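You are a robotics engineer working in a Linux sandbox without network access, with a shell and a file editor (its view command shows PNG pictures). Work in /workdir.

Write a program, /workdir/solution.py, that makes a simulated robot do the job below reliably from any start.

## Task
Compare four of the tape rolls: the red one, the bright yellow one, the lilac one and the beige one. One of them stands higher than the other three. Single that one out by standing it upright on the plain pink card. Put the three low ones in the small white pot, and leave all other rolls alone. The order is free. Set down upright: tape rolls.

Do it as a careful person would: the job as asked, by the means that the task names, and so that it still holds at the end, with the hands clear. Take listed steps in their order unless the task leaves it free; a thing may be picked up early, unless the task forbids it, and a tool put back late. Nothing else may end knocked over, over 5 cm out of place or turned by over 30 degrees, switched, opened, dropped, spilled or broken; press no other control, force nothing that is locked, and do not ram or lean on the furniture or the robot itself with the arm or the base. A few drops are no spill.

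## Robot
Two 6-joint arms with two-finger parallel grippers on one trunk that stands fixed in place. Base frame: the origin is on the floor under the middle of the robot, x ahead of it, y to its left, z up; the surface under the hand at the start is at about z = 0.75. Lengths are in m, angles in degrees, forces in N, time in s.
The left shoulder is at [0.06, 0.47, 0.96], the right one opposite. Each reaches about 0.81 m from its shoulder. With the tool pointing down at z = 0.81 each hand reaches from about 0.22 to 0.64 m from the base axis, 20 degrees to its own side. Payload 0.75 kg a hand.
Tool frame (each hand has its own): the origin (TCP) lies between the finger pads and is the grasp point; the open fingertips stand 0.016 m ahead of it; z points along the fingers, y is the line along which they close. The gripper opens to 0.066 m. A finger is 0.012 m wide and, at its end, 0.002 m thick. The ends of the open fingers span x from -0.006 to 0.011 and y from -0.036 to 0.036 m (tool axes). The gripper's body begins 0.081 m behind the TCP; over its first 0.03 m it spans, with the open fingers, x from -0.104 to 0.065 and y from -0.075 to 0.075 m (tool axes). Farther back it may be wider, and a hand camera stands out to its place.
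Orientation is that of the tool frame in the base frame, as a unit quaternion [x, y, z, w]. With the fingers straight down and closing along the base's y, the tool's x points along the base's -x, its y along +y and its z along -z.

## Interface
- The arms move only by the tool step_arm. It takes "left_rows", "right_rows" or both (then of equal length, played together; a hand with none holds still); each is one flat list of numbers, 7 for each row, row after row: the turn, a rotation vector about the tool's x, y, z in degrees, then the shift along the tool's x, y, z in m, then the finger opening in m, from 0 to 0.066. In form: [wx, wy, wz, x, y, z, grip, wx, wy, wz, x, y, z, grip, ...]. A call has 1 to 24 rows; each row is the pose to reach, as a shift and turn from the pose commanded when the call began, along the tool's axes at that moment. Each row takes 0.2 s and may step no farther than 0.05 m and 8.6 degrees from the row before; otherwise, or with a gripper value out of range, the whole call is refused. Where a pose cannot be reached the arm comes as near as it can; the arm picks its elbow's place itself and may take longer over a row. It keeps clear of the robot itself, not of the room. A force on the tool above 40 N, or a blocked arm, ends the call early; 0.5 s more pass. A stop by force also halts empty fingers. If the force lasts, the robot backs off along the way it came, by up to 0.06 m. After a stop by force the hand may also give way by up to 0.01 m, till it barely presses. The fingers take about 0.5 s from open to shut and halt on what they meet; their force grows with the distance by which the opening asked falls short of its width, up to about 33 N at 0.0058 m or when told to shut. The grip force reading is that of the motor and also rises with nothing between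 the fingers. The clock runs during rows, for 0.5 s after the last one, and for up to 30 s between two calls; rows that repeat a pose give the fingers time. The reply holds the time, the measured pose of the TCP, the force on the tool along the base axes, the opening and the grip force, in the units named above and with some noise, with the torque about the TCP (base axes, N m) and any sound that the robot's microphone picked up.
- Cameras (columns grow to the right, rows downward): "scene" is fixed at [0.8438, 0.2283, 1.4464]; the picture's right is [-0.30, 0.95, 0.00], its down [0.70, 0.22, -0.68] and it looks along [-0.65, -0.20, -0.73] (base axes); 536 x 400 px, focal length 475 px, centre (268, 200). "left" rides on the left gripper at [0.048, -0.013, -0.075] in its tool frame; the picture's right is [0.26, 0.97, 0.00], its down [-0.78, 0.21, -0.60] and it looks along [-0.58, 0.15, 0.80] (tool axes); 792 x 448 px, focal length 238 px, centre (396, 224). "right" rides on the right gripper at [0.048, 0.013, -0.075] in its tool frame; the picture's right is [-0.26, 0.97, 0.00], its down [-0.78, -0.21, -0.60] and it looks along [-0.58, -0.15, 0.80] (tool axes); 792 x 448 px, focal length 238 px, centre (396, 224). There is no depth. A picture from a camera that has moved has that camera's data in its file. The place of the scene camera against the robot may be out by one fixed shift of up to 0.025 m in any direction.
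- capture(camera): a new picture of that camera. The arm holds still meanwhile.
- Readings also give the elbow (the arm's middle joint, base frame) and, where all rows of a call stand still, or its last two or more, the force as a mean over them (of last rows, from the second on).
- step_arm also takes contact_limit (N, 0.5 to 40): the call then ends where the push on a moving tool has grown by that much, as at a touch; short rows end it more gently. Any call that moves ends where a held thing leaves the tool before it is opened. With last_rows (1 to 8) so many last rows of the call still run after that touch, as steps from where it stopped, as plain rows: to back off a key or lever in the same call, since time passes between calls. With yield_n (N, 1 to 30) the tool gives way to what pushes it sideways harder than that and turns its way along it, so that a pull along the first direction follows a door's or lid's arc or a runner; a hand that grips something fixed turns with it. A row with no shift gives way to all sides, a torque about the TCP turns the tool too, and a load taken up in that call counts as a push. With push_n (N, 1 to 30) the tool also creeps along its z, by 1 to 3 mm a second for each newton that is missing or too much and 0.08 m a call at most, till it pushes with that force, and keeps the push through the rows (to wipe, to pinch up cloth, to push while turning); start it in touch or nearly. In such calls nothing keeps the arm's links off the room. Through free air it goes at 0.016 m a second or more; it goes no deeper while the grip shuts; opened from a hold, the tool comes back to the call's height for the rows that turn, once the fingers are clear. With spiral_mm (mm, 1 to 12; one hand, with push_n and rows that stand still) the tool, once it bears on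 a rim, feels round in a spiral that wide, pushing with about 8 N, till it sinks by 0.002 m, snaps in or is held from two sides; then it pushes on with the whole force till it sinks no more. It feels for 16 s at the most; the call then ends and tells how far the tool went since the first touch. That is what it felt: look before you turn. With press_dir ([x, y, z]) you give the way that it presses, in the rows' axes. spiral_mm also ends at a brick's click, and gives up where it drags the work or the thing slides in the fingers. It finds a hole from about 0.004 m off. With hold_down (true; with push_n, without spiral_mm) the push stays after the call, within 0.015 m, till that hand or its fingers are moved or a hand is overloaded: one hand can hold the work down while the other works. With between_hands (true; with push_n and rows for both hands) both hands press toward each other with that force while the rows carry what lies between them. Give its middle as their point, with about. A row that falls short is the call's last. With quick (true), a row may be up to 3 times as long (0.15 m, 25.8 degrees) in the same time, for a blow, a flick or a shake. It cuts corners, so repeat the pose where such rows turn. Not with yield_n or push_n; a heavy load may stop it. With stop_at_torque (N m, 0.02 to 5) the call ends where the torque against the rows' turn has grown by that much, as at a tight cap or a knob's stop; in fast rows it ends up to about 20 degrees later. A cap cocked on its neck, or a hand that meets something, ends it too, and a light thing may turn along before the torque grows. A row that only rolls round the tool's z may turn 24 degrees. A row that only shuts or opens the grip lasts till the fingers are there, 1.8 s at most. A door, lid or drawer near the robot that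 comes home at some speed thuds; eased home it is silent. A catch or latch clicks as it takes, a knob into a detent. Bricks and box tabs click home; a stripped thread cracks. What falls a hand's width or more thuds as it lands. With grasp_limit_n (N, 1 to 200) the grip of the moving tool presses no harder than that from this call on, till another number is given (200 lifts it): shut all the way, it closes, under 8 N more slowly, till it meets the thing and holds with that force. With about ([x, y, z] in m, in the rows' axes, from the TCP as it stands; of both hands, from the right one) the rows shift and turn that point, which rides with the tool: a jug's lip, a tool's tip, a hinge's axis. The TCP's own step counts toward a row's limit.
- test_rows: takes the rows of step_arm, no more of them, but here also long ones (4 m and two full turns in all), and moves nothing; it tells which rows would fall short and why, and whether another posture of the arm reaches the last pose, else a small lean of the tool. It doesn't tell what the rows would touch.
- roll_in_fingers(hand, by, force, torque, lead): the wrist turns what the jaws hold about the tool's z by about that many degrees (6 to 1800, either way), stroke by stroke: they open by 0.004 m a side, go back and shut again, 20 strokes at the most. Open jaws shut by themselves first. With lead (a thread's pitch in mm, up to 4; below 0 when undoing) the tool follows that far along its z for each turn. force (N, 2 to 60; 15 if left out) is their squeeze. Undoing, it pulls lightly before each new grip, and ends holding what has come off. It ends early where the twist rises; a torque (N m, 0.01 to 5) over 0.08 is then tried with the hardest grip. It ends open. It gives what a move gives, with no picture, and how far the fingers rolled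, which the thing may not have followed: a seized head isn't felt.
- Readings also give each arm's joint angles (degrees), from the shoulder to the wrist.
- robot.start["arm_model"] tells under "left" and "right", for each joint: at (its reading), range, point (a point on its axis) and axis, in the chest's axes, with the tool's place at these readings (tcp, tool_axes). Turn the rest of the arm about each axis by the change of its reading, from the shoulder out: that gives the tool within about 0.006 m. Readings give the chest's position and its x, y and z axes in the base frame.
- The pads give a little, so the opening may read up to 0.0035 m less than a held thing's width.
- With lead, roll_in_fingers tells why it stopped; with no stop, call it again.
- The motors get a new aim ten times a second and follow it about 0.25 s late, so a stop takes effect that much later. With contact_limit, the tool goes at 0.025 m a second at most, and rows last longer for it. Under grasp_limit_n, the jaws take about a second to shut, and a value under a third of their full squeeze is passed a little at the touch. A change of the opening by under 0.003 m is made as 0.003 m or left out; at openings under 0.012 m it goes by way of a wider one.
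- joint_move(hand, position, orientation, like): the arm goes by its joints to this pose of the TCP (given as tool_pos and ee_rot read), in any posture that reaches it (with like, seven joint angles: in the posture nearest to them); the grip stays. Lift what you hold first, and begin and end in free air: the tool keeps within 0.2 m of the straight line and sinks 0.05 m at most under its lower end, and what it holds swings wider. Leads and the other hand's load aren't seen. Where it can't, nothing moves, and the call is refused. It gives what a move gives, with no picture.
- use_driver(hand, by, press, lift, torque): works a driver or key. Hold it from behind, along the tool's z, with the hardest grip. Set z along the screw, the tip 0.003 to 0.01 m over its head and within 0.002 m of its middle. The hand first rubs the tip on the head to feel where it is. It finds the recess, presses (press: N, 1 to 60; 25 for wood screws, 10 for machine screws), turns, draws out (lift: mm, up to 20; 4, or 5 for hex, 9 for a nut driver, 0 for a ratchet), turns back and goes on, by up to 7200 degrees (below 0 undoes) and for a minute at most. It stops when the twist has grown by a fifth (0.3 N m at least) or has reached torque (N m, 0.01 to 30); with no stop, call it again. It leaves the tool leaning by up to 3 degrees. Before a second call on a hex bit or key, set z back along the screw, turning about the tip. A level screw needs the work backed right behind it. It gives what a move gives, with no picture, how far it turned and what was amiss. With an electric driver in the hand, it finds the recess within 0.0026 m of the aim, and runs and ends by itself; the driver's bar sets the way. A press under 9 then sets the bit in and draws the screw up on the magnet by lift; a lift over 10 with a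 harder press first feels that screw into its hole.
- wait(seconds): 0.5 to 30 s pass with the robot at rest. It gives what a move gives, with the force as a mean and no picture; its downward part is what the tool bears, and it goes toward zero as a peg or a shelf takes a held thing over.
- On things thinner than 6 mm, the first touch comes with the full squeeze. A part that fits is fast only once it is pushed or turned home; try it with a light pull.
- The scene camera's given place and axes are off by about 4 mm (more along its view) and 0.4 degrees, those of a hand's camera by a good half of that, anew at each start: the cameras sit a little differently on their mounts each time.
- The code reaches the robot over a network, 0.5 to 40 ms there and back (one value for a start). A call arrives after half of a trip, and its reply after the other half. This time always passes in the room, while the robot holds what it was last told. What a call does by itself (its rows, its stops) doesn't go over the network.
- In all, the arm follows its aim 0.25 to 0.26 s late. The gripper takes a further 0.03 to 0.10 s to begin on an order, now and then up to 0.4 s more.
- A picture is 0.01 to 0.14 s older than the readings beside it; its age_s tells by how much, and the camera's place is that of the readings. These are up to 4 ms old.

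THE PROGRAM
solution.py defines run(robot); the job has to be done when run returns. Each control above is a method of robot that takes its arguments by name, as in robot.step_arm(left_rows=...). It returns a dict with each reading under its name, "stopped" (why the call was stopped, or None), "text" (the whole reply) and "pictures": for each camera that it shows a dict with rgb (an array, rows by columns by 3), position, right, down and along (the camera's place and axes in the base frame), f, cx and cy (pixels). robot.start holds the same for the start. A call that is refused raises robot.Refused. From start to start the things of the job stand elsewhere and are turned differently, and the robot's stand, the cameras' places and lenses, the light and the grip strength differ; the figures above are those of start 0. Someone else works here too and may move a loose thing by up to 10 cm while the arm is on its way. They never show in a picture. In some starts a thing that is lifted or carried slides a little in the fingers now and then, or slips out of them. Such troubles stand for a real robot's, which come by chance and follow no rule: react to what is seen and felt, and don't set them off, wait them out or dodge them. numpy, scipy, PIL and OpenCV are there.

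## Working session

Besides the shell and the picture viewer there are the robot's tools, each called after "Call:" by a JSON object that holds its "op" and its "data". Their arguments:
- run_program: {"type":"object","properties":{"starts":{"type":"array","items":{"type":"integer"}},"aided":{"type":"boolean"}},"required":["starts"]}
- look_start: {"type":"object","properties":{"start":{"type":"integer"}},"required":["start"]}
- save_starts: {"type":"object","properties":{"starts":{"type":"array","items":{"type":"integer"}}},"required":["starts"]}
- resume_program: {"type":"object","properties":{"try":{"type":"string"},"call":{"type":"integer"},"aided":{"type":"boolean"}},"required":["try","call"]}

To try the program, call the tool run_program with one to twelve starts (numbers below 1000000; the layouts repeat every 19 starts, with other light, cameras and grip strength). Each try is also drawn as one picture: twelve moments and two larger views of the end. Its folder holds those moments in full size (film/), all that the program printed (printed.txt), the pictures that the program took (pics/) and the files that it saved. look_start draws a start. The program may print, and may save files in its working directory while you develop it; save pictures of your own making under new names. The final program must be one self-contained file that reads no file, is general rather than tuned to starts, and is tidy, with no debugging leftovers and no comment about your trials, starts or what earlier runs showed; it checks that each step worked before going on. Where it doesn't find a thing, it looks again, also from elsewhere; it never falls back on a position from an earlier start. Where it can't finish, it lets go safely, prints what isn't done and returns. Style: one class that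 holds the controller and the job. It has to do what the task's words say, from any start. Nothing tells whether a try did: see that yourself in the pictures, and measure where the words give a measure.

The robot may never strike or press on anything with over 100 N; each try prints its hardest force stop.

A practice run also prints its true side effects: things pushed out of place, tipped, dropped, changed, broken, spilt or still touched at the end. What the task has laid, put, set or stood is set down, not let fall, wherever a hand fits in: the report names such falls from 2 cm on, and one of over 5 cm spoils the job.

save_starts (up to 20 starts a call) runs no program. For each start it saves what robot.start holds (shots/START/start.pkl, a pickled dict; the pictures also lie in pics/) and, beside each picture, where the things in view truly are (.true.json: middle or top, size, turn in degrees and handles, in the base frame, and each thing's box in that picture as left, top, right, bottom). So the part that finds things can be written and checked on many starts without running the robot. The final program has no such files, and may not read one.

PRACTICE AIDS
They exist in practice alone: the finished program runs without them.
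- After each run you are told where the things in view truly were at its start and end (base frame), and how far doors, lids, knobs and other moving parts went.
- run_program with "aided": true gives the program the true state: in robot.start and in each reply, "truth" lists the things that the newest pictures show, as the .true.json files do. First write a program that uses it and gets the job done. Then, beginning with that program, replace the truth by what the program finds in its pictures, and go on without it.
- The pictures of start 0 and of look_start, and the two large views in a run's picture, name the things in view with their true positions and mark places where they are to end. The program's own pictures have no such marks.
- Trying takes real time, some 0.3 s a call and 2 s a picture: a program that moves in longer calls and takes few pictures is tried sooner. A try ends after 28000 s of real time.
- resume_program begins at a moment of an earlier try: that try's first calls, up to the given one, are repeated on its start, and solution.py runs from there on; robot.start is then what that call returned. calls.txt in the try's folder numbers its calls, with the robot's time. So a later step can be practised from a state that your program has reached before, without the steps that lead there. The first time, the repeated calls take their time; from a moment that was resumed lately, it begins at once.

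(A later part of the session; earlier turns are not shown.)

```bash
cd /workdir && ls && cat build.sh && wc -l src/*.py && cat src/a_vision.py
```

```text
build.sh
dev
dump.py
pics
runs
shots
solution.py
src
start0
#!/bin/bash
cd /workdir; cat src/a_vision.py src/b_job.py > dev/clean.py
if [ "$1" = final ]; then cp dev/clean.py solution.py; else cat dev/clean.py src/z_hooks.py $2 > solution.py; fi
python3 -c "import ast,sys; ast.parse(open('/workdir/solution.py').read())"
  288 src/a_vision.py
  554 src/b_job.py
   66 src/z_hooks.py
  908 total
"""Stands the tallest of four tape rolls on the pink card and stacks the three low ones in the white pot."""
from itertools import product
from types import SimpleNamespace

import cv2
import numpy as np
from scipy.spatial.transform import Rotation

UP = np.array([0.0, 0.0, 1.0])
TABLE = 0.75
AREA = (0.41, 0.0), (0.25, 0.42)  # middle and half size of the table's part that is searched
CELL = 0.002

# Shapes. Walls are (radius, depth under the top); the tint is the colour direction in which a thing's edges show.
ROLLS = ("red", "yellow", "lilac", "beige")
RADIUS = {"red": 0.0215, "yellow": 0.0215, "lilac": 0.0215, "beige": 0.0215, "pot": 0.0354, "card": 0.06}
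HOLE = {"red": 0.0147, "yellow": 0.0147, "lilac": 0.0147, "beige": 0.0135, "pot": 0.0333}
CORE = 0.00175
TRIAL_HEIGHTS = (0.015, 0.044)
POT_HEIGHT, POT_DEPTH, POT_FLOOR = 0.070, 0.066, 0.0262
POT_WALL = [(0.0354, 0.001), (0.0353, 0.012), (0.0351, 0.024), (0.0347, 0.032), (0.0342, 0.040), (0.0331, 0.048),
            (0.0317, 0.056), (0.0300, 0.064)]
CARD = np.array([0.076, 0.102])
TINT = {"red": (1, -1, 0), "yellow": (0.4, 0.4, -0.8), "lilac": (0.3, -1.5, 1.2), "beige": (1.2, 0.3, -1.5), "pot": (0, 0, 0)}
# Hue, its tolerance, least and greatest saturation, in log ratios of red and of blue to green.
COLOURS = {"red": (-12, 25, 0.35, 9), "yellow": (-76, 16, 0.3, 9), "lilac": (62, 28, 0.1, 0.7), "beige": (-48, 38, 0.04, 0.5),
           "card": (-8, 27, 0.1, 0.36), "pot": (0, 400, -1, 0.16), "table": (0, 400, -1, 0.1)}

# The hand, in its tool frame.
JOINTS = [0, 1, 3, 4, 5, 6]
OPEN, SPREAD, SHUT = 0.066, 0.030, 0.001
TIP = np.array([0.0032, 0.0, 0.0157])
BODY = np.array(list(product(np.linspace(-0.104, 0.065, 9), np.linspace(-0.075, 0.075, 8), [-0.081]))
                + list(product([0.035, 0.05, 0.065], [-0.03, 0.0, 0.03], [-0.068])))


def turn(vector):
    return Rotation.from_rotvec(vector).as_matrix()


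def rotvec(matrix):
    return Rotation.from_matrix(matrix).as_rotvec()


def unit(v):
    return v / np.linalg.norm(v, axis=-1, keepdims=True)


def apart(a, b):
    """Distance as seen from above."""
    return np.linalg.norm(np.asarray(a)[..., :2] - np.asarray(b)[..., :2], axis=-1)


def circle(n, axis=UP):
    u = unit(np.cross(axis, np.eye(3)[np.argmin(np.abs(axis))]))
    angles = np.linspace(0, 2 * np.pi, n, endpoint=False)[:, None]
    return np.cos(angles) * u + np.sin(angles) * np.cross(axis, u)


def attitude(yaw, lean):
    """Fingers down, their tips leaning out toward the yaw, the camera on the other side."""
    return turn([0, 0, yaw]) @ turn([0, -lean, 0]) @ np.diag([-1.0, 1.0, -1.0])


def finger(width, side, depths):
    """Corners of a finger's sections at these distances from its tip: [section, corner, xyz]."""
    d = np.asarray(depths, float)
    inner, outer = width / 2 + 0.098 * d, width / 2 + 0.0017 + 0.454 * np.minimum(d, 0.06)
    back, front = -0.0017 - 0.356 * d, 0.0082 + 0.197 * d
    corners = [(back, inner), (front, inner), (front, outer), (back, outer)]
    return np.stack([np.stack([x, side * y, TIP[2] - d], -1) for x, y in corners], 1)


def fingers(width, depths):
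    return np.vstack([finger(width, side, depths).reshape(-1, 3) for side in (-1, 1)])


def outline(thing):
    """Points round the top and the foot of a roll or the pot."""
    ring = thing.top + RADIUS[thing.name] * circle(24, thing.axis)
    return np.vstack([ring, ring - thing.height * thing.axis])


def project(view, points):
    c = (points - view.eye) @ view.axes.T
    return view.centre + view.f * c[..., :2] / np.maximum(c[..., 2:], 1e-3)


def sample(image, pixels):
    p = pixels.astype(np.float32)
    return cv2.remap(image, p[..., 0], p[..., 1], cv2.INTER_LINEAR, borderMode=cv2.BORDER_CONSTANT)


def hide(view, body):
    hull = cv2.convexHull(np.clip(project(view, body), -3000, 3000).round().astype(np.int32))
    cv2.fillConvexPoly(view.free, hull, 0)
    cv2.polylines(view.free, [hull], True, 0, 8)


def make_view(picture, eye, axes, hidden=()):
    """A picture with its camera, a mask of what is not hidden, and colours balanced on the table's grey."""
    view = SimpleNamespace(eye=eye, axes=axes, f=picture["f"], centre=np.array([picture["cx"], picture["cy"]]) - 0.5)
    rgb = picture["rgb"].astype(np.float32)
    view.free = np.zeros(rgb.shape[:2], np.float32)
    view.free[2:-2, 2:-2] = 1
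    for body in hidden:
        hide(view, body)
    view.rgb = rgb
    _, colours, free = overhead(view, (0.43, 0.0), (0.16, 0.32), TABLE)
    colours = colours[free > 0] if free.sum() > 1000 else rgb[view.free > 0]
    plain = colours[(colours.min(1) > 0.7 * colours.max(1)) & (colours.max(1) < 245) & (colours.min(1) > 50)]
    grey = np.median(plain, 0) if len(plain) > 20 else np.full(3, 128.0)
    view.level = float(grey.mean())
    view.rgb = cv2.GaussianBlur(rgb * (view.level / grey).astype(np.float32), (0, 0), 0.6)
    return view


def overhead(view, middle, half, z):
    """The picture as seen from above on the plane at height z: points, their colours and whether they are in sight."""
    x, y = (m + CELL * np.arange(-round(h / CELL), round(h / CELL) + 1) for m, h in zip(middle, np.broadcast_to(half, 2)))
    points = np.stack(np.broadcast_arrays(x[:, None], y[None], z), -1)
    pixels = project(view, points)
    return points, sample(view.rgb, pixels), (sample(view.free, pixels) > 0.99).astype(np.float32)


def likeness(view, rgb, name):
    """How well colours agree with a thing's hue and saturation, from 0 to 1."""
    hue, tolerance, pale, vivid = COLOURS[name]
    log = np.log(rgb / view.level + 0.03)
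    chroma = log[..., 0] - log[..., 1] + 1j * (log[..., 2] - log[..., 1])
    off = np.abs(np.angle(chroma * np.exp(-1j * np.radians(hue)), deg=True))
    margins = [4 * (1 - off / tolerance), (np.abs(chroma) - pale) / 0.04, (vivid - np.abs(chroma)) / 0.06]
    return np.clip(np.min(margins, 0) + 0.5, 0, 1).astype(np.float32)


def share_of_colour(view, points, name):
    pixels = project(view, points)[None]
    seen = sample(view.free, pixels)[0] > 0.99
    return float(likeness(view, sample(view.rgb, pixels)[0], name)[seen].mean()) if seen.any() else 0.0


def ring_candidates(view, name, middle, half, z):
    """Places at height z where a ring of the thing's colour surrounds a darker hole, with their scores."""
    points, rgb, free = overhead(view, middle, np.add(half, 20 * CELL), z)
    like, value = likeness(view, rgb, name) * free, rgb.max(2) + 1
    rings, holes = ((0.0325, 0.0345, 0.0365), (0.029, 0.012)) if name == "pot" else ((0.0185,), (0.010,))

    def shifted(image, offset):
        return np.roll(image, -np.round(offset[:2] / CELL).astype(int), (0, 1))

    score, seen = 0, 0
    for way in circle(16):
        bright = np.max([shifted(value, r * way) for r in rings], 0)
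        contrast = np.mean([np.clip((1 - shifted(value, r * way) / bright) / 0.25, 0, 1) for r in holes], 0)
        score = score + contrast * shifted(like, np.mean(rings) * way)
        seen = seen + shifted(free, np.mean(rings) * way)
    score = cv2.GaussianBlur(score / np.maximum(seen, 9), (0, 0), 0.8)[20:-20, 20:-20]
    peaks = np.argwhere((score == cv2.dilate(score, np.ones((9, 9)))) & (score > 0.4))
    return [(points[i + 20, j + 20], score[i, j]) for i, j in sorted(peaks, key=lambda p: -score[tuple(p)])[:3]]


def find_edges(view, points, tangents, outward, kinds, tint, reach):
    """Searches across a projected contour; gives the edge pixels, the normals, the strengths and what is in sight."""
    pixels = project(view, points)
    along = unit(project(view, points + 1e-4 * tangents) - pixels)
    normal = along[:, ::-1] * [1, -1]
    normal *= np.where(((project(view, points + 1e-4 * outward) - pixels) * normal).sum(1) < 0, -1, 1)[:, None]
    steps = np.arange(-reach - 1, reach + 1.01, 0.5)
    line = pixels[:, None] + steps[None, :, None] * normal[:, None]
    colour = sum(sample(view.rgb, line + k * along[:, None]) for k in (-1, 0, 1)) / 3
    slope = (colour[:, 2:] - colour[:, :-2]) * (128 / view.level)
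    light, hue = slope.mean(2), slope @ np.array(tint, np.float32)
    kinds = np.asarray(kinds)[:, None]
    strength = np.select([kinds == "brighter", kinds == "tinted", kinds == "untinted", kinds == "dull"],
                         [light, hue, -hue, np.hypot(np.maximum(-hue, 0), 0.6 * light)], np.abs(light))
    steps = steps[1:-1]
    peak = (strength[:, 1:-1] >= strength[:, :-2]) & (strength[:, 1:-1] > strength[:, 2:]) & (strength[:, 1:-1] > 0)
    rank = peak * np.sqrt(np.abs(strength[:, 1:-1])) * np.exp(-0.5 * (steps[1:-1] / reach) ** 2)
    i, k = np.arange(len(points)), rank.argmax(1) + 1
    a, b, c = strength[i, k - 1], strength[i, k], strength[i, k + 1]
    found = pixels + (steps[k] + 0.25 * np.clip((a - c) / np.minimum(a - 2 * b + c, -1e-6), -1, 1))[:, None] * normal
    seen = (sample(view.free, pixels[None])[0] > 0.99) & (sample(view.free, found[None])[0] > 0.99)
    return found, normal, np.where(peak[i, k - 1] & seen, b, 0), seen


def pixel_slopes(view, points, normal):
    """How far contour points move along their normals in the picture for a shift in space."""
    c = (points - view.eye) @ view.axes.T
    return view.f / c[:, 2:] * np.c_[normal, -(normal * c[:, :2]).sum(1) / c[:, 2]] @ view.axes


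def robust_step(jac, miss, trust, window, prior, aim):
    """One least-squares step that discounts stray edges; gives the step and its covariance."""
    step = np.zeros(jac.shape[1])
    for _ in range(4):
        weight = np.sqrt(np.clip(trust, 0, 1) / (1 + ((miss - jac @ step) / (0.3 * window)) ** 2))
        a = np.vstack([jac * weight[:, None], prior])
        covariance = np.linalg.inv(a.T @ a)
        step = covariance @ a.T @ np.r_[miss * weight, aim]
    return step, covariance


def contour(view, name, top, axis, height):
    """The visible edges of a roll or the pot: points, tangents, outward directions, kinds and depths."""
    radial = circle(72, axis)
    rings = [(HOLE[name], "brighter")]
    if name == "pot":
        wall, kind = POT_WALL, "any"
    else:
        wall, kind = [(RADIUS[name], 0.0), (RADIUS[name], height)], "dull" if name == "beige" else "untinted"
        rings += [] if name == "beige" else [(HOLE[name] + CORE, "tinted")]
    parts = []
    if (view.eye - top) @ axis > 0:
        tangents = np.cross(axis, radial)
        parts = [(top + radius * r, t, r, ring_kind, 0.0) for radius, ring_kind in rings for r, t in zip(radial, tangents)]
    skin = np.array([top + r * radial - d * axis for r, d in wall])
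    hull = cv2.convexHull(project(view, skin).reshape(-1, 2).astype(np.float32), returnPoints=False)[:, 0]
    for a, b in zip(hull, np.roll(hull, -1)):
        (ia, ka), (ib, kb) = divmod(a, 72), divmod(b, 72)
        n = max(1, int(abs(wall[ia][1] - wall[ib][1]) / 0.003))
        for s in (np.arange(n) + 0.5) / n:
            parts.append((skin[ia, ka] * (1 - s) + skin[ib, kb] * s, skin[ib, kb] - skin[ia, ka], radial[ka], kind,
                          wall[ia][1] * (1 - s) + wall[ib][1] * s))
    points, tangents, outward, kinds, depths = (np.array(column) for column in zip(*parts))
    return points, unit(tangents), outward, kinds, depths


def fit(view, name, top, height, axis=UP, tilt=0.01, floor=0.02, rise=1e-4, reach=0.004):
    """Fits a roll or the pot to the picture's edges; tilt, floor and rise say how far axis, foot and height may differ."""
    axis0, height0, foot0 = axis, height, top[2] - height
    basis = np.linalg.svd(axis0[None])[2][1:]
    scale = view.f / max((top - view.eye) @ view.axes[2], 0.02)
    prior = np.vstack([np.diag(1 / np.array([0.05, 0.05, 0.05, tilt, tilt, rise])), np.array([0, 0, 1, 0, 0, -1]) / floor])
    for span in (1, 1, 0.6, 0.6, 0.35, 0.25, 0.25):
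        window = max(1.5, round(2 * span * reach * scale) / 2)
        points, tangents, outward, kinds, depths = contour(view, name, top, axis, height)
        found, normal, strength, seen = find_edges(view, points, tangents, outward, kinds, TINT[name], window)
        slopes = pixel_slopes(view, points, normal)
        jac = np.c_[slopes, np.cross(points - top, slopes) @ basis.T, -(slopes @ axis) * depths / height]
        miss = ((found - project(view, points)) * normal).sum(1)
        aim = [0, 0, 0, *(basis @ np.cross(axis, axis0) / tilt), (height0 - height) / rise, (foot0 - top[2] + height) / floor]
        step, covariance = robust_step(jac, miss, strength / 10, window, prior, aim)
        top, axis, height = top + step[:3], turn(step[3:5] @ basis) @ axis, float(np.clip(height + step[5], 0.005, 0.08))
    good = (strength > 3) & (np.abs(miss - jac @ step) < max(0.7, 0.0005 * scale))
    colour = share_of_colour(view, top + (0.6 * RADIUS[name] + 0.4 * HOLE[name]) * circle(32, axis), name)
    return SimpleNamespace(name=name, top=top, axis=axis, height=height, seen=seen.mean(), colour=colour,
                           match=good.sum() / max(seen.sum(), 1), doubt=np.sqrt(np.diag(covariance)[3:5].mean()))


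def find_card(view, middle, half):
    """Lays the card's outline over the pink part of the table; where hidden edges leave a choice, it keeps near the middle."""
    points, rgb, free = overhead(view, middle, np.add(half, 35 * CELL), TABLE)
    pink = likeness(view, rgb, "card") * np.clip((rgb.max(2) / view.level - 0.35) / 0.15, 0, 1) * free
    cells = np.stack(np.mgrid[-35:36, -35:36], -1) * CELL
    pull, trials = 2500 * np.minimum(apart(points[35:-35, 35:-35], middle), 0.03), []
    for yaw in np.radians(np.arange(0, 180, 6)):
        inset = (CARD / 2 - np.abs(cells @ turn([0, 0, yaw])[:2, :2])).min(2)
        shape = np.clip(inset / CELL + 0.5, 0, 1).astype(np.float32)
        score = cv2.matchTemplate((pink - 0.5 * free).astype(np.float32), shape, cv2.TM_CCORR) - pull
        trials.append((score.max(), yaw, shape, np.unravel_index(score.argmax(), score.shape)))
    _, yaw, shape, (i, j) = max(trials, key=lambda trial: trial[0])
    covered, seen = ((image[i:i + 71, j:j + 71] * shape).sum() / shape.sum() for image in (pink, free))
    card = SimpleNamespace(name="card", top=points[i + 35, j + 35], yaw=yaw, height=0.0, seen=seen, match=covered / max(seen, 0.01))
    return card if card.match > 0.7 and seen > 0.3 else None


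def mount_error(view, width):
    """Shift of a hand camera on its mount, from the fingers' outline, and how well that fits; the view is in the tool frame."""
    points, tangents, outward = [], [], []
    for side in (-1, 1):
        corners = finger(width, side, np.arange(0.002, 0.031, 0.001))
        for k, out in ((0, -1), (2, 1)):
            points += list(corners[:, k])
            tangents += [unit(corners[-1, k] - corners[0, k])] * len(corners)
            outward += [(out, 0.5 * out * side, 0)] * len(corners)
        end = finger(width, side, [0])[0]
        points += list(np.linspace(end[0], end[1], 14)[2:-2])
        tangents += [(1, 0, 0)] * 10
        outward += [(0, -side, 1)] * 10
    points, tangents, outward = (np.array(a, float) for a in (points, tangents, outward))
    shift = np.zeros(3)
    for window in (12, 12, 8, 5, 3, 2):
        found, normal, strength, _ = find_edges(view, points - shift, tangents, outward, ["brighter"] * len(points), (0, 0, 0), window)
        jac = -pixel_slopes(view, points - shift, normal)
        miss = ((found - project(view, points - shift)) * normal).sum(1)
        step, _ = robust_step(jac, miss, strength / 20, window, np.eye(3) / 0.004, -shift / 0.004)
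        shift += step
    return shift, np.mean((strength > 5) & (np.abs(miss - jac @ step) < 0.8))
```

```bash
cd /workdir && sed -n 1,420p src/b_job.py
```

```text
class RollSorter:
    """Controller and job. Rolls are held from inside their cores, so that the fingers can follow them into the pot."""

    CLEAR = TABLE + POT_HEIGHT + 0.03  # what the hand carries passes over everything at this height
    LEANS = np.radians(np.arange(4, 42, 2))
    EASY_LEAN = np.radians(22.5)  # beyond this a roll is passed to the other hand by way of the table
    BITE = 0.009  # how far the fingertips go into a core

    def __init__(self, robot):
        self.robot, self.state = robot, robot.start
        self.things, self.heights, self.potted = {}, {}, []
        self.scene_shift = np.zeros(3)
        self.arms = {hand: self.describe_arm(hand) for hand in ("left", "right")}
        for hand, arm in self.arms.items():
            arm.aim = self.pose(hand)

    # ----- arms -----

    def describe_arm(self, hand):
        model, chest = self.robot.start["arm_model"][hand], np.array(self.robot.start["chest position"])
        points, tcp = np.array(model["point"])[JOINTS] + chest, np.array(model["tcp"]) + chest
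        return SimpleNamespace(
            at=np.radians(model["at"])[JOINTS], range=np.radians(model["range"])[JOINTS], points=points, tcp=tcp,
            axes=unit(np.array(model["axis"])[JOINTS]), rot=Rotation.from_matrix(np.array(model["tool_axes"]).T).as_matrix(),
            shoulder=points[1], hand_length=np.linalg.norm(tcp - points[4]),
            span=np.linalg.norm(points[2] - points[1]) + np.linalg.norm(points[4] - points[2]) - 0.026,
            sag=np.radians([0, 0.8, 0.3, 0, 0, 0]), play=np.radians([0.17, 1.0, 0.42, 0.2, 0.25, 0.2]),
            offset=np.zeros(6), offset_doubt=np.diag(np.radians([0.5, 1.2, 1.2, 4, 1.5, 3]) ** 2),
            mount=None, grip=OPEN, held=None, parked=False)

    def forward(self, hand, q):
        """Place, attitude and Jacobian of the tool at these joint angles."""
        arm = self.arms[hand]
        rot, shift, axes, points = np.eye(3), np.zeros(3), [], []
        for axis, point, step in zip(arm.axes, arm.points, turn(arm.axes * (q - arm.at)[:, None])):
            axes.append(rot @ axis)
            points.append(rot @ point + shift)
            shift = shift + rot @ (point - step @ point)
            rot = rot @ step
        tcp = rot @ arm.tcp + shift
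        return tcp, rot @ arm.rot, np.vstack([np.cross(axes, tcp - points).T, np.transpose(axes)])

    def inverse(self, hand, pos, rot, q):
        low, high = self.arms[hand].range.T
        for _ in range(40):
            p, r, jac = self.forward(hand, q)
            error = np.r_[pos - p, rotvec(rot @ r.T)]
            if np.abs(error).max() < 2e-5:
                break
            step = np.linalg.solve(jac.T @ jac + 1e-5 * np.eye(6), jac.T @ error)
            q = np.clip(q + step * min(1.0, 0.4 / np.abs(step).max()), low + 0.06, high - 0.06)
        return q

    def joints(self, hand):
        """The joint readings, refined by the finer reading of the tool's place."""
        q = np.radians(self.state[hand + "_joint angles"])[JOINTS]
        pos, _, jac = self.forward(hand, q)
        miss = self.state[hand + "_tool_pos"] - pos
        return q + np.linalg.lstsq(np.vstack([5 * jac[:3], np.eye(6)]), np.r_[5 * miss, np.zeros(6)], rcond=None)[0]

    def pose(self, hand):
        return np.array(self.state[hand + "_tool_pos"]), self.forward(hand, self.joints(hand))[1]

    def skew(self, hand, q):
        """The turn from the attitude that is read to the true one."""
        return turn(self.forward(hand, q)[2][3:] @ self.arms[hand].offset)

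    def true_pose(self, hand):
        pos, rot = self.pose(hand)
        return pos, self.skew(hand, self.joints(hand)) @ rot

    def width(self, hand):
        return self.state[hand + "_width"]

    def send(self, hand, aims):
        """Plays poses as rows."""
        arm, poses = self.arms[hand], []
        pos, rot = arm.aim
        for p, r in aims:
            spin = rotvec(rot.T @ r)
            n = int(max(np.linalg.norm(p - pos) / 0.048, np.linalg.norm(spin) / np.radians(8.2))) + 1
            poses += [(pos + (p - pos) * k / n, rot @ turn(spin * k / n)) for k in range(1, n + 1)]
            pos, rot = p, r
        for first in range(0, len(poses), 24):
            batch, (pos, rot) = poses[first:first + 24], arm.aim
            rows = [float(v) for p, r in batch for v in (*np.degrees(rotvec(rot.T @ r)), *(rot.T @ (p - pos)), arm.grip)]
            self.state = self.robot.step_arm(**{hand + "_rows": rows})
            arm.aim = self.pose(hand) if self.state["stopped"] else batch[-1]
            if self.state["stopped"]:
                raise RuntimeError(self.state["stopped"])

    def move(self, hand, path, pace=0.04, learn=True):
        """Goes along straight lines through true poses, aiming each joint ahead by its sag and friction; gives the miss."""
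        arm = self.arms[hand]
        arm.parked = False
        q, (pos, rot) = self.joints(hand), self.pose(hand)
        lag = q - self.inverse(hand, *arm.aim, q)
        run, anchor, aims = np.zeros(6), q, []
        for goal, true_rot in path:
            goal_rot = self.skew(hand, self.inverse(hand, goal, true_rot, q)).T @ true_rot
            spin = rotvec(rot.T @ goal_rot)
            n = int(1.5 * max(np.linalg.norm(goal - pos) / pace, np.linalg.norm(spin) / np.radians(7))) + 1
            for s in np.arange(1, n + 1) / n:
                s = s * s * (3 - 2 * s)
                q = self.inverse(hand, pos + (goal - pos) * s, rot @ turn(spin * s), q)
                change = q - anchor
                moving = np.abs(change) > np.radians([0.05, 0.05, 0.08, 0.2, 0.15, 0.3])
                run = np.where(moving, np.where(run * change > 0, run, 0) + change, run)
                anchor = np.where(moving, q, anchor)
                lag = np.where(moving, arm.sag - np.sign(change) * arm.play, lag)
                aims.append(self.forward(hand, anchor - lag)[:2])
            pos, rot = goal, goal_rot
        elbow = self.joints(hand)[2]
        self.send(hand, aims)
        if min(elbow, q[2]) < np.radians(42) and abs(elbow - q[2]) > np.radians(10):
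            self.state = self.robot.wait(seconds=0.5)  # a stretched arm takes longer to settle
        if learn:
            miss = np.where(np.abs(run) > np.radians(0.5), np.clip(self.joints(hand) - anchor, -0.01, 0.01), 0)
            arm.sag = arm.sag + 0.45 * miss
            arm.play = np.clip(arm.play - 0.25 * miss * np.sign(run), 0.001, 0.03)
        self.check_hold(hand)
        return self.pose(hand)[0] - pos

    def set_grip(self, hand, width):
        self.arms[hand].grip = width
        self.send(hand, [self.arms[hand].aim])

    def raised(self, hand, pos, rot, level):
        """The same pose, lifted where needed till the fingertips and what they hold are above the level."""
        held = self.arms[hand].held
        lowest = pos[2] + (rot @ TIP)[2] - (held.height - self.BITE if held else 0.0)
        return pos + max(0.0, level - lowest) * UP, rot

    def travel(self, hand, pos, rot):
        """Goes up, across above everything on the table, and down; the other arm makes way first."""
        self.park("left" if hand == "right" else "right")
        path = [self.raised(hand, *self.true_pose(hand), self.CLEAR), self.raised(hand, pos, rot, self.CLEAR), (pos, rot)]
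        return self.move(hand, path)

    def park(self, hand):
        arm = self.arms[hand]
        if arm.parked:
            return
        pos = np.array([0.27, np.copysign(0.36, arm.shoulder[1]), 1.0])
        rot = attitude(self.bearing(hand, pos), 0)
        here, here_rot = self.raised(hand, *self.true_pose(hand), self.CLEAR)
        if here[2] < 0.95:
            self.move(hand, [(here, here_rot), (here + 0.06 * (unit(pos - here) + UP), here_rot)])
        try:
            self.state = self.robot.joint_move(hand=hand, position=pos.tolist(), orientation=Rotation.from_matrix(rot).as_quat().tolist())
            arm.aim = self.pose(hand) if self.state["stopped"] else (pos, rot)
        except self.robot.Refused:
            self.move(hand, [(pos, rot)])
        arm.parked = True

    # ----- choosing hands and attitudes -----

    def bearing(self, hand, pos):
        x, y = pos[:2] - self.arms[hand].shoulder[:2]
        return np.arctan2(y, x)

    def nearest_hand(self, pos):
        return min(self.arms, key=lambda hand: apart(self.arms[hand].shoulder, pos))

    def reaches(self, hand, tip, rot):
        arm = self.arms[hand]
        return np.linalg.norm(tip - rot @ TIP - arm.hand_length * rot[:, 2] - arm.shoulder) <= arm.span

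    def clearance(self, tip, rot, names):
        """Least gap between the hand and the things other than the named ones."""
        points = tip + (np.vstack([fingers(0.02, np.arange(0, 0.1, 0.01)), BODY]) - TIP) @ rot.T
        others = [t for t in self.things.values() if t.name not in names and t.height > 0]
        return min([np.maximum(apart(points, t.top) - RADIUS[t.name], points[:, 2] - t.top[2]).min() for t in others], default=1.0)

    def attitude_at(self, hand, place, roll, lean):
        """An attitude of this lean in which the hand can take or leave the roll at a place, clear of the neighbours, or None."""
        hang = self.heights[roll] - self.BITE
        low, high = np.r_[place.top[:2], TABLE + hang + 0.02 * (place.name == "pot")], np.r_[place.top[:2], self.CLEAR + hang]
        for swing in np.radians([0, 15, -15, 30, -30, 45, -45, 60, -60]):
            rot = attitude(self.bearing(hand, low) + swing, lean)
            if self.reaches(hand, high, rot) and self.clearance(low, rot, (place.name, roll)) > 0.008:
                return rot
        return None

    def least_lean(self, hand, roll, target):
        for lean in self.LEANS:
            if all(self.attitude_at(hand, t, roll.name, lean) is not None for t in (roll, target)):
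                return lean
        return np.inf

    def plan(self, name, goal):
        """Hand, lean and destination for a roll: the goal, or a free spot from which the other hand can take it there."""
        roll, target = self.things[name], self.things[goal]
        direct = {hand: self.least_lean(hand, roll, target) for hand in self.arms}
        hand = min(direct, key=direct.get)
        giver, taker = self.nearest_hand(roll.top), self.nearest_hand(target.top)
        if direct[hand] > self.EASY_LEAN and giver != taker:
            spot = self.free_spot(self.look_at_scene(), name)
            lean = self.least_lean(giver, roll, spot) if spot else np.inf
            if lean < direct[hand]:
                return giver, lean, spot
        if np.isinf(direct[hand]):
            raise RuntimeError(f"no hand gets from the {name} roll to the {goal}")
        return hand, direct[hand], target

    # ----- seeing -----

    def look_at_scene(self):
        picture = self.robot.capture(camera="scene")["pictures"]["scene"]
        view = make_view(picture, picture["position"] + self.scene_shift, np.array([picture[k] for k in ("right", "down", "along")]))
        view.hand = None
        return view

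    def look(self, hand):
        """A view from a hand's camera, placed by the true attitude, with the fingers and what they hold masked."""
        arm, picture = self.arms[hand], self.robot.capture(camera=hand)["pictures"][hand]
        (pos, rot), width = self.pose(hand), self.width(hand)
        eye, axes = rot.T @ (picture["position"] - pos), np.array([picture[k] for k in ("right", "down", "along")]) @ rot
        if arm.mount is None and width > 0.05:
            shift, quality = mount_error(make_view(picture, eye, axes), width)
            arm.mount = shift if quality > 0.7 else None
        eye, rot = eye + (0 if arm.mount is None else arm.mount), self.true_pose(hand)[1]
        parts = [finger(width, side, [0, 0.06]).reshape(-1, 3) for side in (-1, 1)]
        parts += [np.array(list(product((-0.024, 0.029), side * (width / 2 + np.array([0.004, 0.028])), (-0.047, -0.08)))) for side in (-1, 1)]
        view = make_view(picture, pos + rot @ eye, axes @ rot.T, [pos + part @ rot.T for part in parts])
        view.hand = hand
        if arm.held:
            self.measure_held(view)
        return view

    def measure_held(self, view):
        """Follows how the roll sits on the fingers."""
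        held, (pos, rot) = self.arms[view.hand].held, self.true_pose(view.hand)
        roll = fit(view, held.name, pos + rot @ held.top, held.height, rot @ held.axis, tilt=0.05, floor=0.004)
        if roll.match > 0.6 and roll.colour > 0.6:
            held.top, held.axis = rot.T @ (roll.top - pos), rot.T @ roll.axis
        hide(view, pos + outline(held) @ rot.T)

    def level_view(self, view, thing):
        """Learns the joints' offsets from the lean with which an upright thing appears, and turns the view by them."""
        arm, q, pos = self.arms[view.hand], self.joints(view.hand), self.pose(view.hand)[0]
        slopes, lean = self.forward(view.hand, q)[2][3:5], np.cross(thing.axis, UP)[:2]
        doubt = arm.offset_doubt + np.radians(0.15) ** 2 * np.eye(6)
        weight = np.linalg.inv(slopes @ doubt @ slopes.T + (thing.doubt ** 2 + np.radians(0.5) ** 2) * np.eye(2))
        if lean @ weight @ lean < 20:
            gain, before = doubt @ slopes.T @ weight, self.skew(view.hand, q)
            arm.offset, arm.offset_doubt = arm.offset + gain @ lean, doubt - gain @ slopes @ doubt
            change = self.skew(view.hand, q) @ before.T
            view.eye, view.axes, thing.top = pos + change @ (view.eye - pos), view.axes @ change.T, pos + change @ (thing.top - pos)

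    def find(self, view, name, middle, half):
        """The card, the pot or an upright roll in this part of the table, or None."""
        if name == "card":
            return find_card(view, middle, half)
        heights = [POT_HEIGHT] if name == "pot" else [self.heights[name]] if name in self.heights else TRIAL_HEIGHTS
        tilt, floor = (0.003, 0.0002) if view.hand is None else (0.08 if self.arms[view.hand].held is None else 0.01, 0.02)
        rated = []
        for height in heights:
            for top, score in ring_candidates(view, name, middle, half, TABLE + height):
                thing = fit(view, name, top, height, tilt=tilt, floor=floor)
                standing = abs(thing.top[2] - height - TABLE) < 0.008 + 0.1 * apart(thing.top, view.eye) and thing.axis[2] > 0.98
                if standing and thing.seen > 0.35 and thing.colour > 0.6 and thing.match > (0.55 if view.hand else 0.4) and thing.match + score > 1.15:
                    rated.append((thing.match + score + thing.colour + 0.3 * thing.seen, thing))
        if not rated:
            return None
        thing = max(rated, key=lambda pair: pair[0])[1]
        if view.hand is None:
            return thing
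        if tilt > 0.05 and thing.seen > 0.85 and thing.match > 0.7:
            self.level_view(view, thing)
        return fit(view, name, thing.top, thing.height, reach=0.003)

    def track(self, view, name):
        """Finds a thing again near where it was, and notes where it is now."""
        thing = self.find(view, name, self.things[name].top[:2], 0.13)
        if thing:
            self.things[name] = thing
        return thing

    def view_from_above(self, hand, place, back=0.0, level=0.03):
        """Points the fingers at a place from above everything, or at a point this much short of it, and looks."""
        arm, yaw = self.arms[hand], self.bearing(hand, place)
        aside = np.copysign(0.06, arm.shoulder[1]) if arm.held else 0.0  # so that the held roll does not cover the place
        for lean in self.LEANS[self.LEANS >= (arm.held.lean if arm.held else 0)]:
            rot = attitude(yaw, lean)
            tip = place + turn([0, 0, yaw]) @ [-back, aside, 0] - rot[:, 2] * (self.CLEAR + level - place[2]) / np.cos(lean)
            if self.reaches(hand, tip + 0.01 * UP, rot):
                arm.grip = arm.grip if arm.held else OPEN
                self.travel(hand, *self.raised(hand, tip - rot @ TIP, rot, self.CLEAR))
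                return self.look(hand)
        raise RuntimeError(f"the {hand} hand does not reach that far")

    def inspect(self, name, hand=None, back=0.0):
        """Looks at a thing from close by; gives the view, or None where the thing is not there."""
        for _ in range(4):
            place = self.things[name].top
            near = [h for h, arm in self.arms.items() if arm.held or not arm.parked and apart(arm.shoulder, place) < 0.66]
            view = self.view_from_above(hand or (near + [self.nearest_hand(place)])[0], place, back)
            if not self.track(view, name):
                return None
            if apart(self.things[name].top, place) < 0.04:
                return view
        return None

    def search(self, name, back=0.0):
        """Finds a thing: where it was last, in the fixed camera's picture, then by looking over the table with the hands."""
        view = name in self.things and self.inspect(name, back=back)
        if view:
            return view
        for hand in self.arms:
            self.park(hand)
        for lookout in [None] + list(product((0.36, 0.5), (-0.24, -0.08, 0.08, 0.24))):
            if lookout is None:
                thing = self.find(self.look_at_scene(), name, *AREA)
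            else:
                view = self.view_from_above(self.nearest_hand(lookout), np.r_[lookout, TABLE], level=0.06)
                thing = self.find(view, name, lookout, 0.16)
            if thing:
                self.things[name] = thing
                view = self.inspect(name, back=back)
                if view:
                    return view
        self.things.pop(name, None)
        raise RuntimeError(f"the {name} {'roll ' * (name in ROLLS)}is nowhere to be seen")

    def room(self, view, middle, half):
        """Points of the table and how far the bare top extends round each; what is out of a hand's sight counts as bare."""
        points, rgb, free = overhead(view, middle, half, TABLE)
        bare = (likeness(view, cv2.blur(rgb, (3, 3)), "table") > 0.5) & (rgb.mean(2) > 0.4 * view.level)
        bare = np.where(cv2.erode(free, np.ones((3, 3))) > 0, bare, view.hand is not None).astype(np.uint8)
        bare = cv2.morphologyEx(bare, cv2.MORPH_CLOSE, np.ones((3, 3)))
        return points, CELL * cv2.distanceTransform(np.pad(bare, 1), cv2.DIST_L2, 5)[1:-1, 1:-1]

    def free_spot(self, view, name):
        """A bare place on the table, away from everything, that both hands reach well."""
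        points, room = self.room(view, (0.38, 0.0), (0.22, 0.24))
        gaps = [apart(points, t.top) - RADIUS[t.name] - 0.02 * (t.name == "pot") for t in self.things.values() if t.name != name]
        room = np.min([room] + gaps, 0)
        far = np.max([apart(points, arm.shoulder) for arm in self.arms.values()], 0)
        cost = np.maximum(far, 0.58) + 0.1 * far - 2 * np.minimum(room, 0.065)
        best = np.unravel_index(cost.argmin(), cost.shape)
        return SimpleNamespace(name="spot", top=points[best], height=0.0) if room[best] > 0.04 else None

    # ----- handling rolls -----

    def check_hold(self, hand):
        arm = self.arms[hand]
        if arm.held and self.width(hand) > SPREAD - 0.004:
            raise RuntimeError(f"the {arm.held.name} roll is no longer on the fingers")

    def close_in(self, hand, name, roll, lean, gaps, point):
        """Brings a point of the hand down over a thing by stages, looking at each, and begins anew if the thing moves."""
        arm = self.arms[hand]
        for _ in range(4):
            if not self.inspect(name, hand):
                raise RuntimeError(f"the {name} is not where it was")
            rot = self.attitude_at(hand, self.things[name], roll, lean)
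            if rot is None:
                raise RuntimeError(f"the {hand} hand no longer gets to the {name}")
            arm.grip = arm.grip if arm.held else SHUT
            for gap, slack in zip(gaps, (0.012, 0.005)):
                top = self.things[name].top
                if gap == gaps[0]:
                    self.travel(hand, top + gap * UP - rot @ point(), rot)
                else:
                    self.move(hand, [(top + gap * UP - rot @ point(), rot)], pace=0.012)
                found = self.track(self.look(hand), name)
                if not found or apart(found.top, top) > slack:
                    break
            else:
                return rot
        raise RuntimeError(f"the {name} does not keep still")

    def pick(self, hand, name, lean):
        """Puts the shut fingertips into the roll's core, spreads them and lifts."""
        arm = self.arms[hand]
        seat = TIP + [0.005 * lean - 0.08 * self.BITE, 0, -self.BITE]
        rot = self.close_in(hand, name, name, lean, (0.04, 0.02), lambda: seat)
        roll = self.things[name]
        miss = self.move(hand, [(roll.top - rot @ seat, rot)], pace=0.008, learn=False)
        if miss[2] > 0.005:
            raise RuntimeError(f"the fingertips did not enter the {name} roll")
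        self.set_grip(hand, SPREAD)
        if not 0.005 < self.width(hand) < 2 * HOLE[name] - 0.009:
            raise RuntimeError(f"the fingers have no hold in the {name} roll")
        pos, rot = self.true_pose(hand)
        arm.held = SimpleNamespace(name=name, top=np.r_[seat[:2], rot[:, 2] @ (roll.top - pos)], axis=rot.T @ UP, height=roll.height,
                                   table=roll.top[2] - roll.height, lean=lean)
        del self.things[name]
        self.move(hand, [(pos + 0.02 * UP, rot)], pace=0.012)
        self.look(hand)

    def foot(self, hand):
        held = self.arms[hand].held
        return held.top - held.height * held.axis

    def let_go(self, hand):
        """Shuts the fingers inside the core and draws them out."""
        arm = self.arms[hand]
        arm.held = None
        self.set_grip(hand, SHUT)
        pos, rot = self.true_pose(hand)
        self.move(hand, [self.raised(hand, pos, rot, max(self.CLEAR, pos[2] + 0.01))], pace=0.025)

    def set_down(self, hand, target):
        """Stands the held roll on the card or on a free spot of the table."""
        held = self.arms[hand].held
        if target.name == "card":
            rot = self.close_in(hand, "card", held.name, held.lean, (0.04,), lambda: self.foot(hand))
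            place = self.things["card"].top
        else:
            place, rot = target.top, self.attitude_at(hand, target, held.name, held.lean)
            if rot is None:
                raise RuntimeError("the free spot is out of reach")
            self.travel(hand, place + 0.05 * UP - rot @ self.foot(hand), rot)
            if self.room(self.look(hand), place[:2], 0.05)[1][25, 25] < 0.028:
                raise RuntimeError("the free spot is not free")
        place = np.r_[place[:2], held.table]
```

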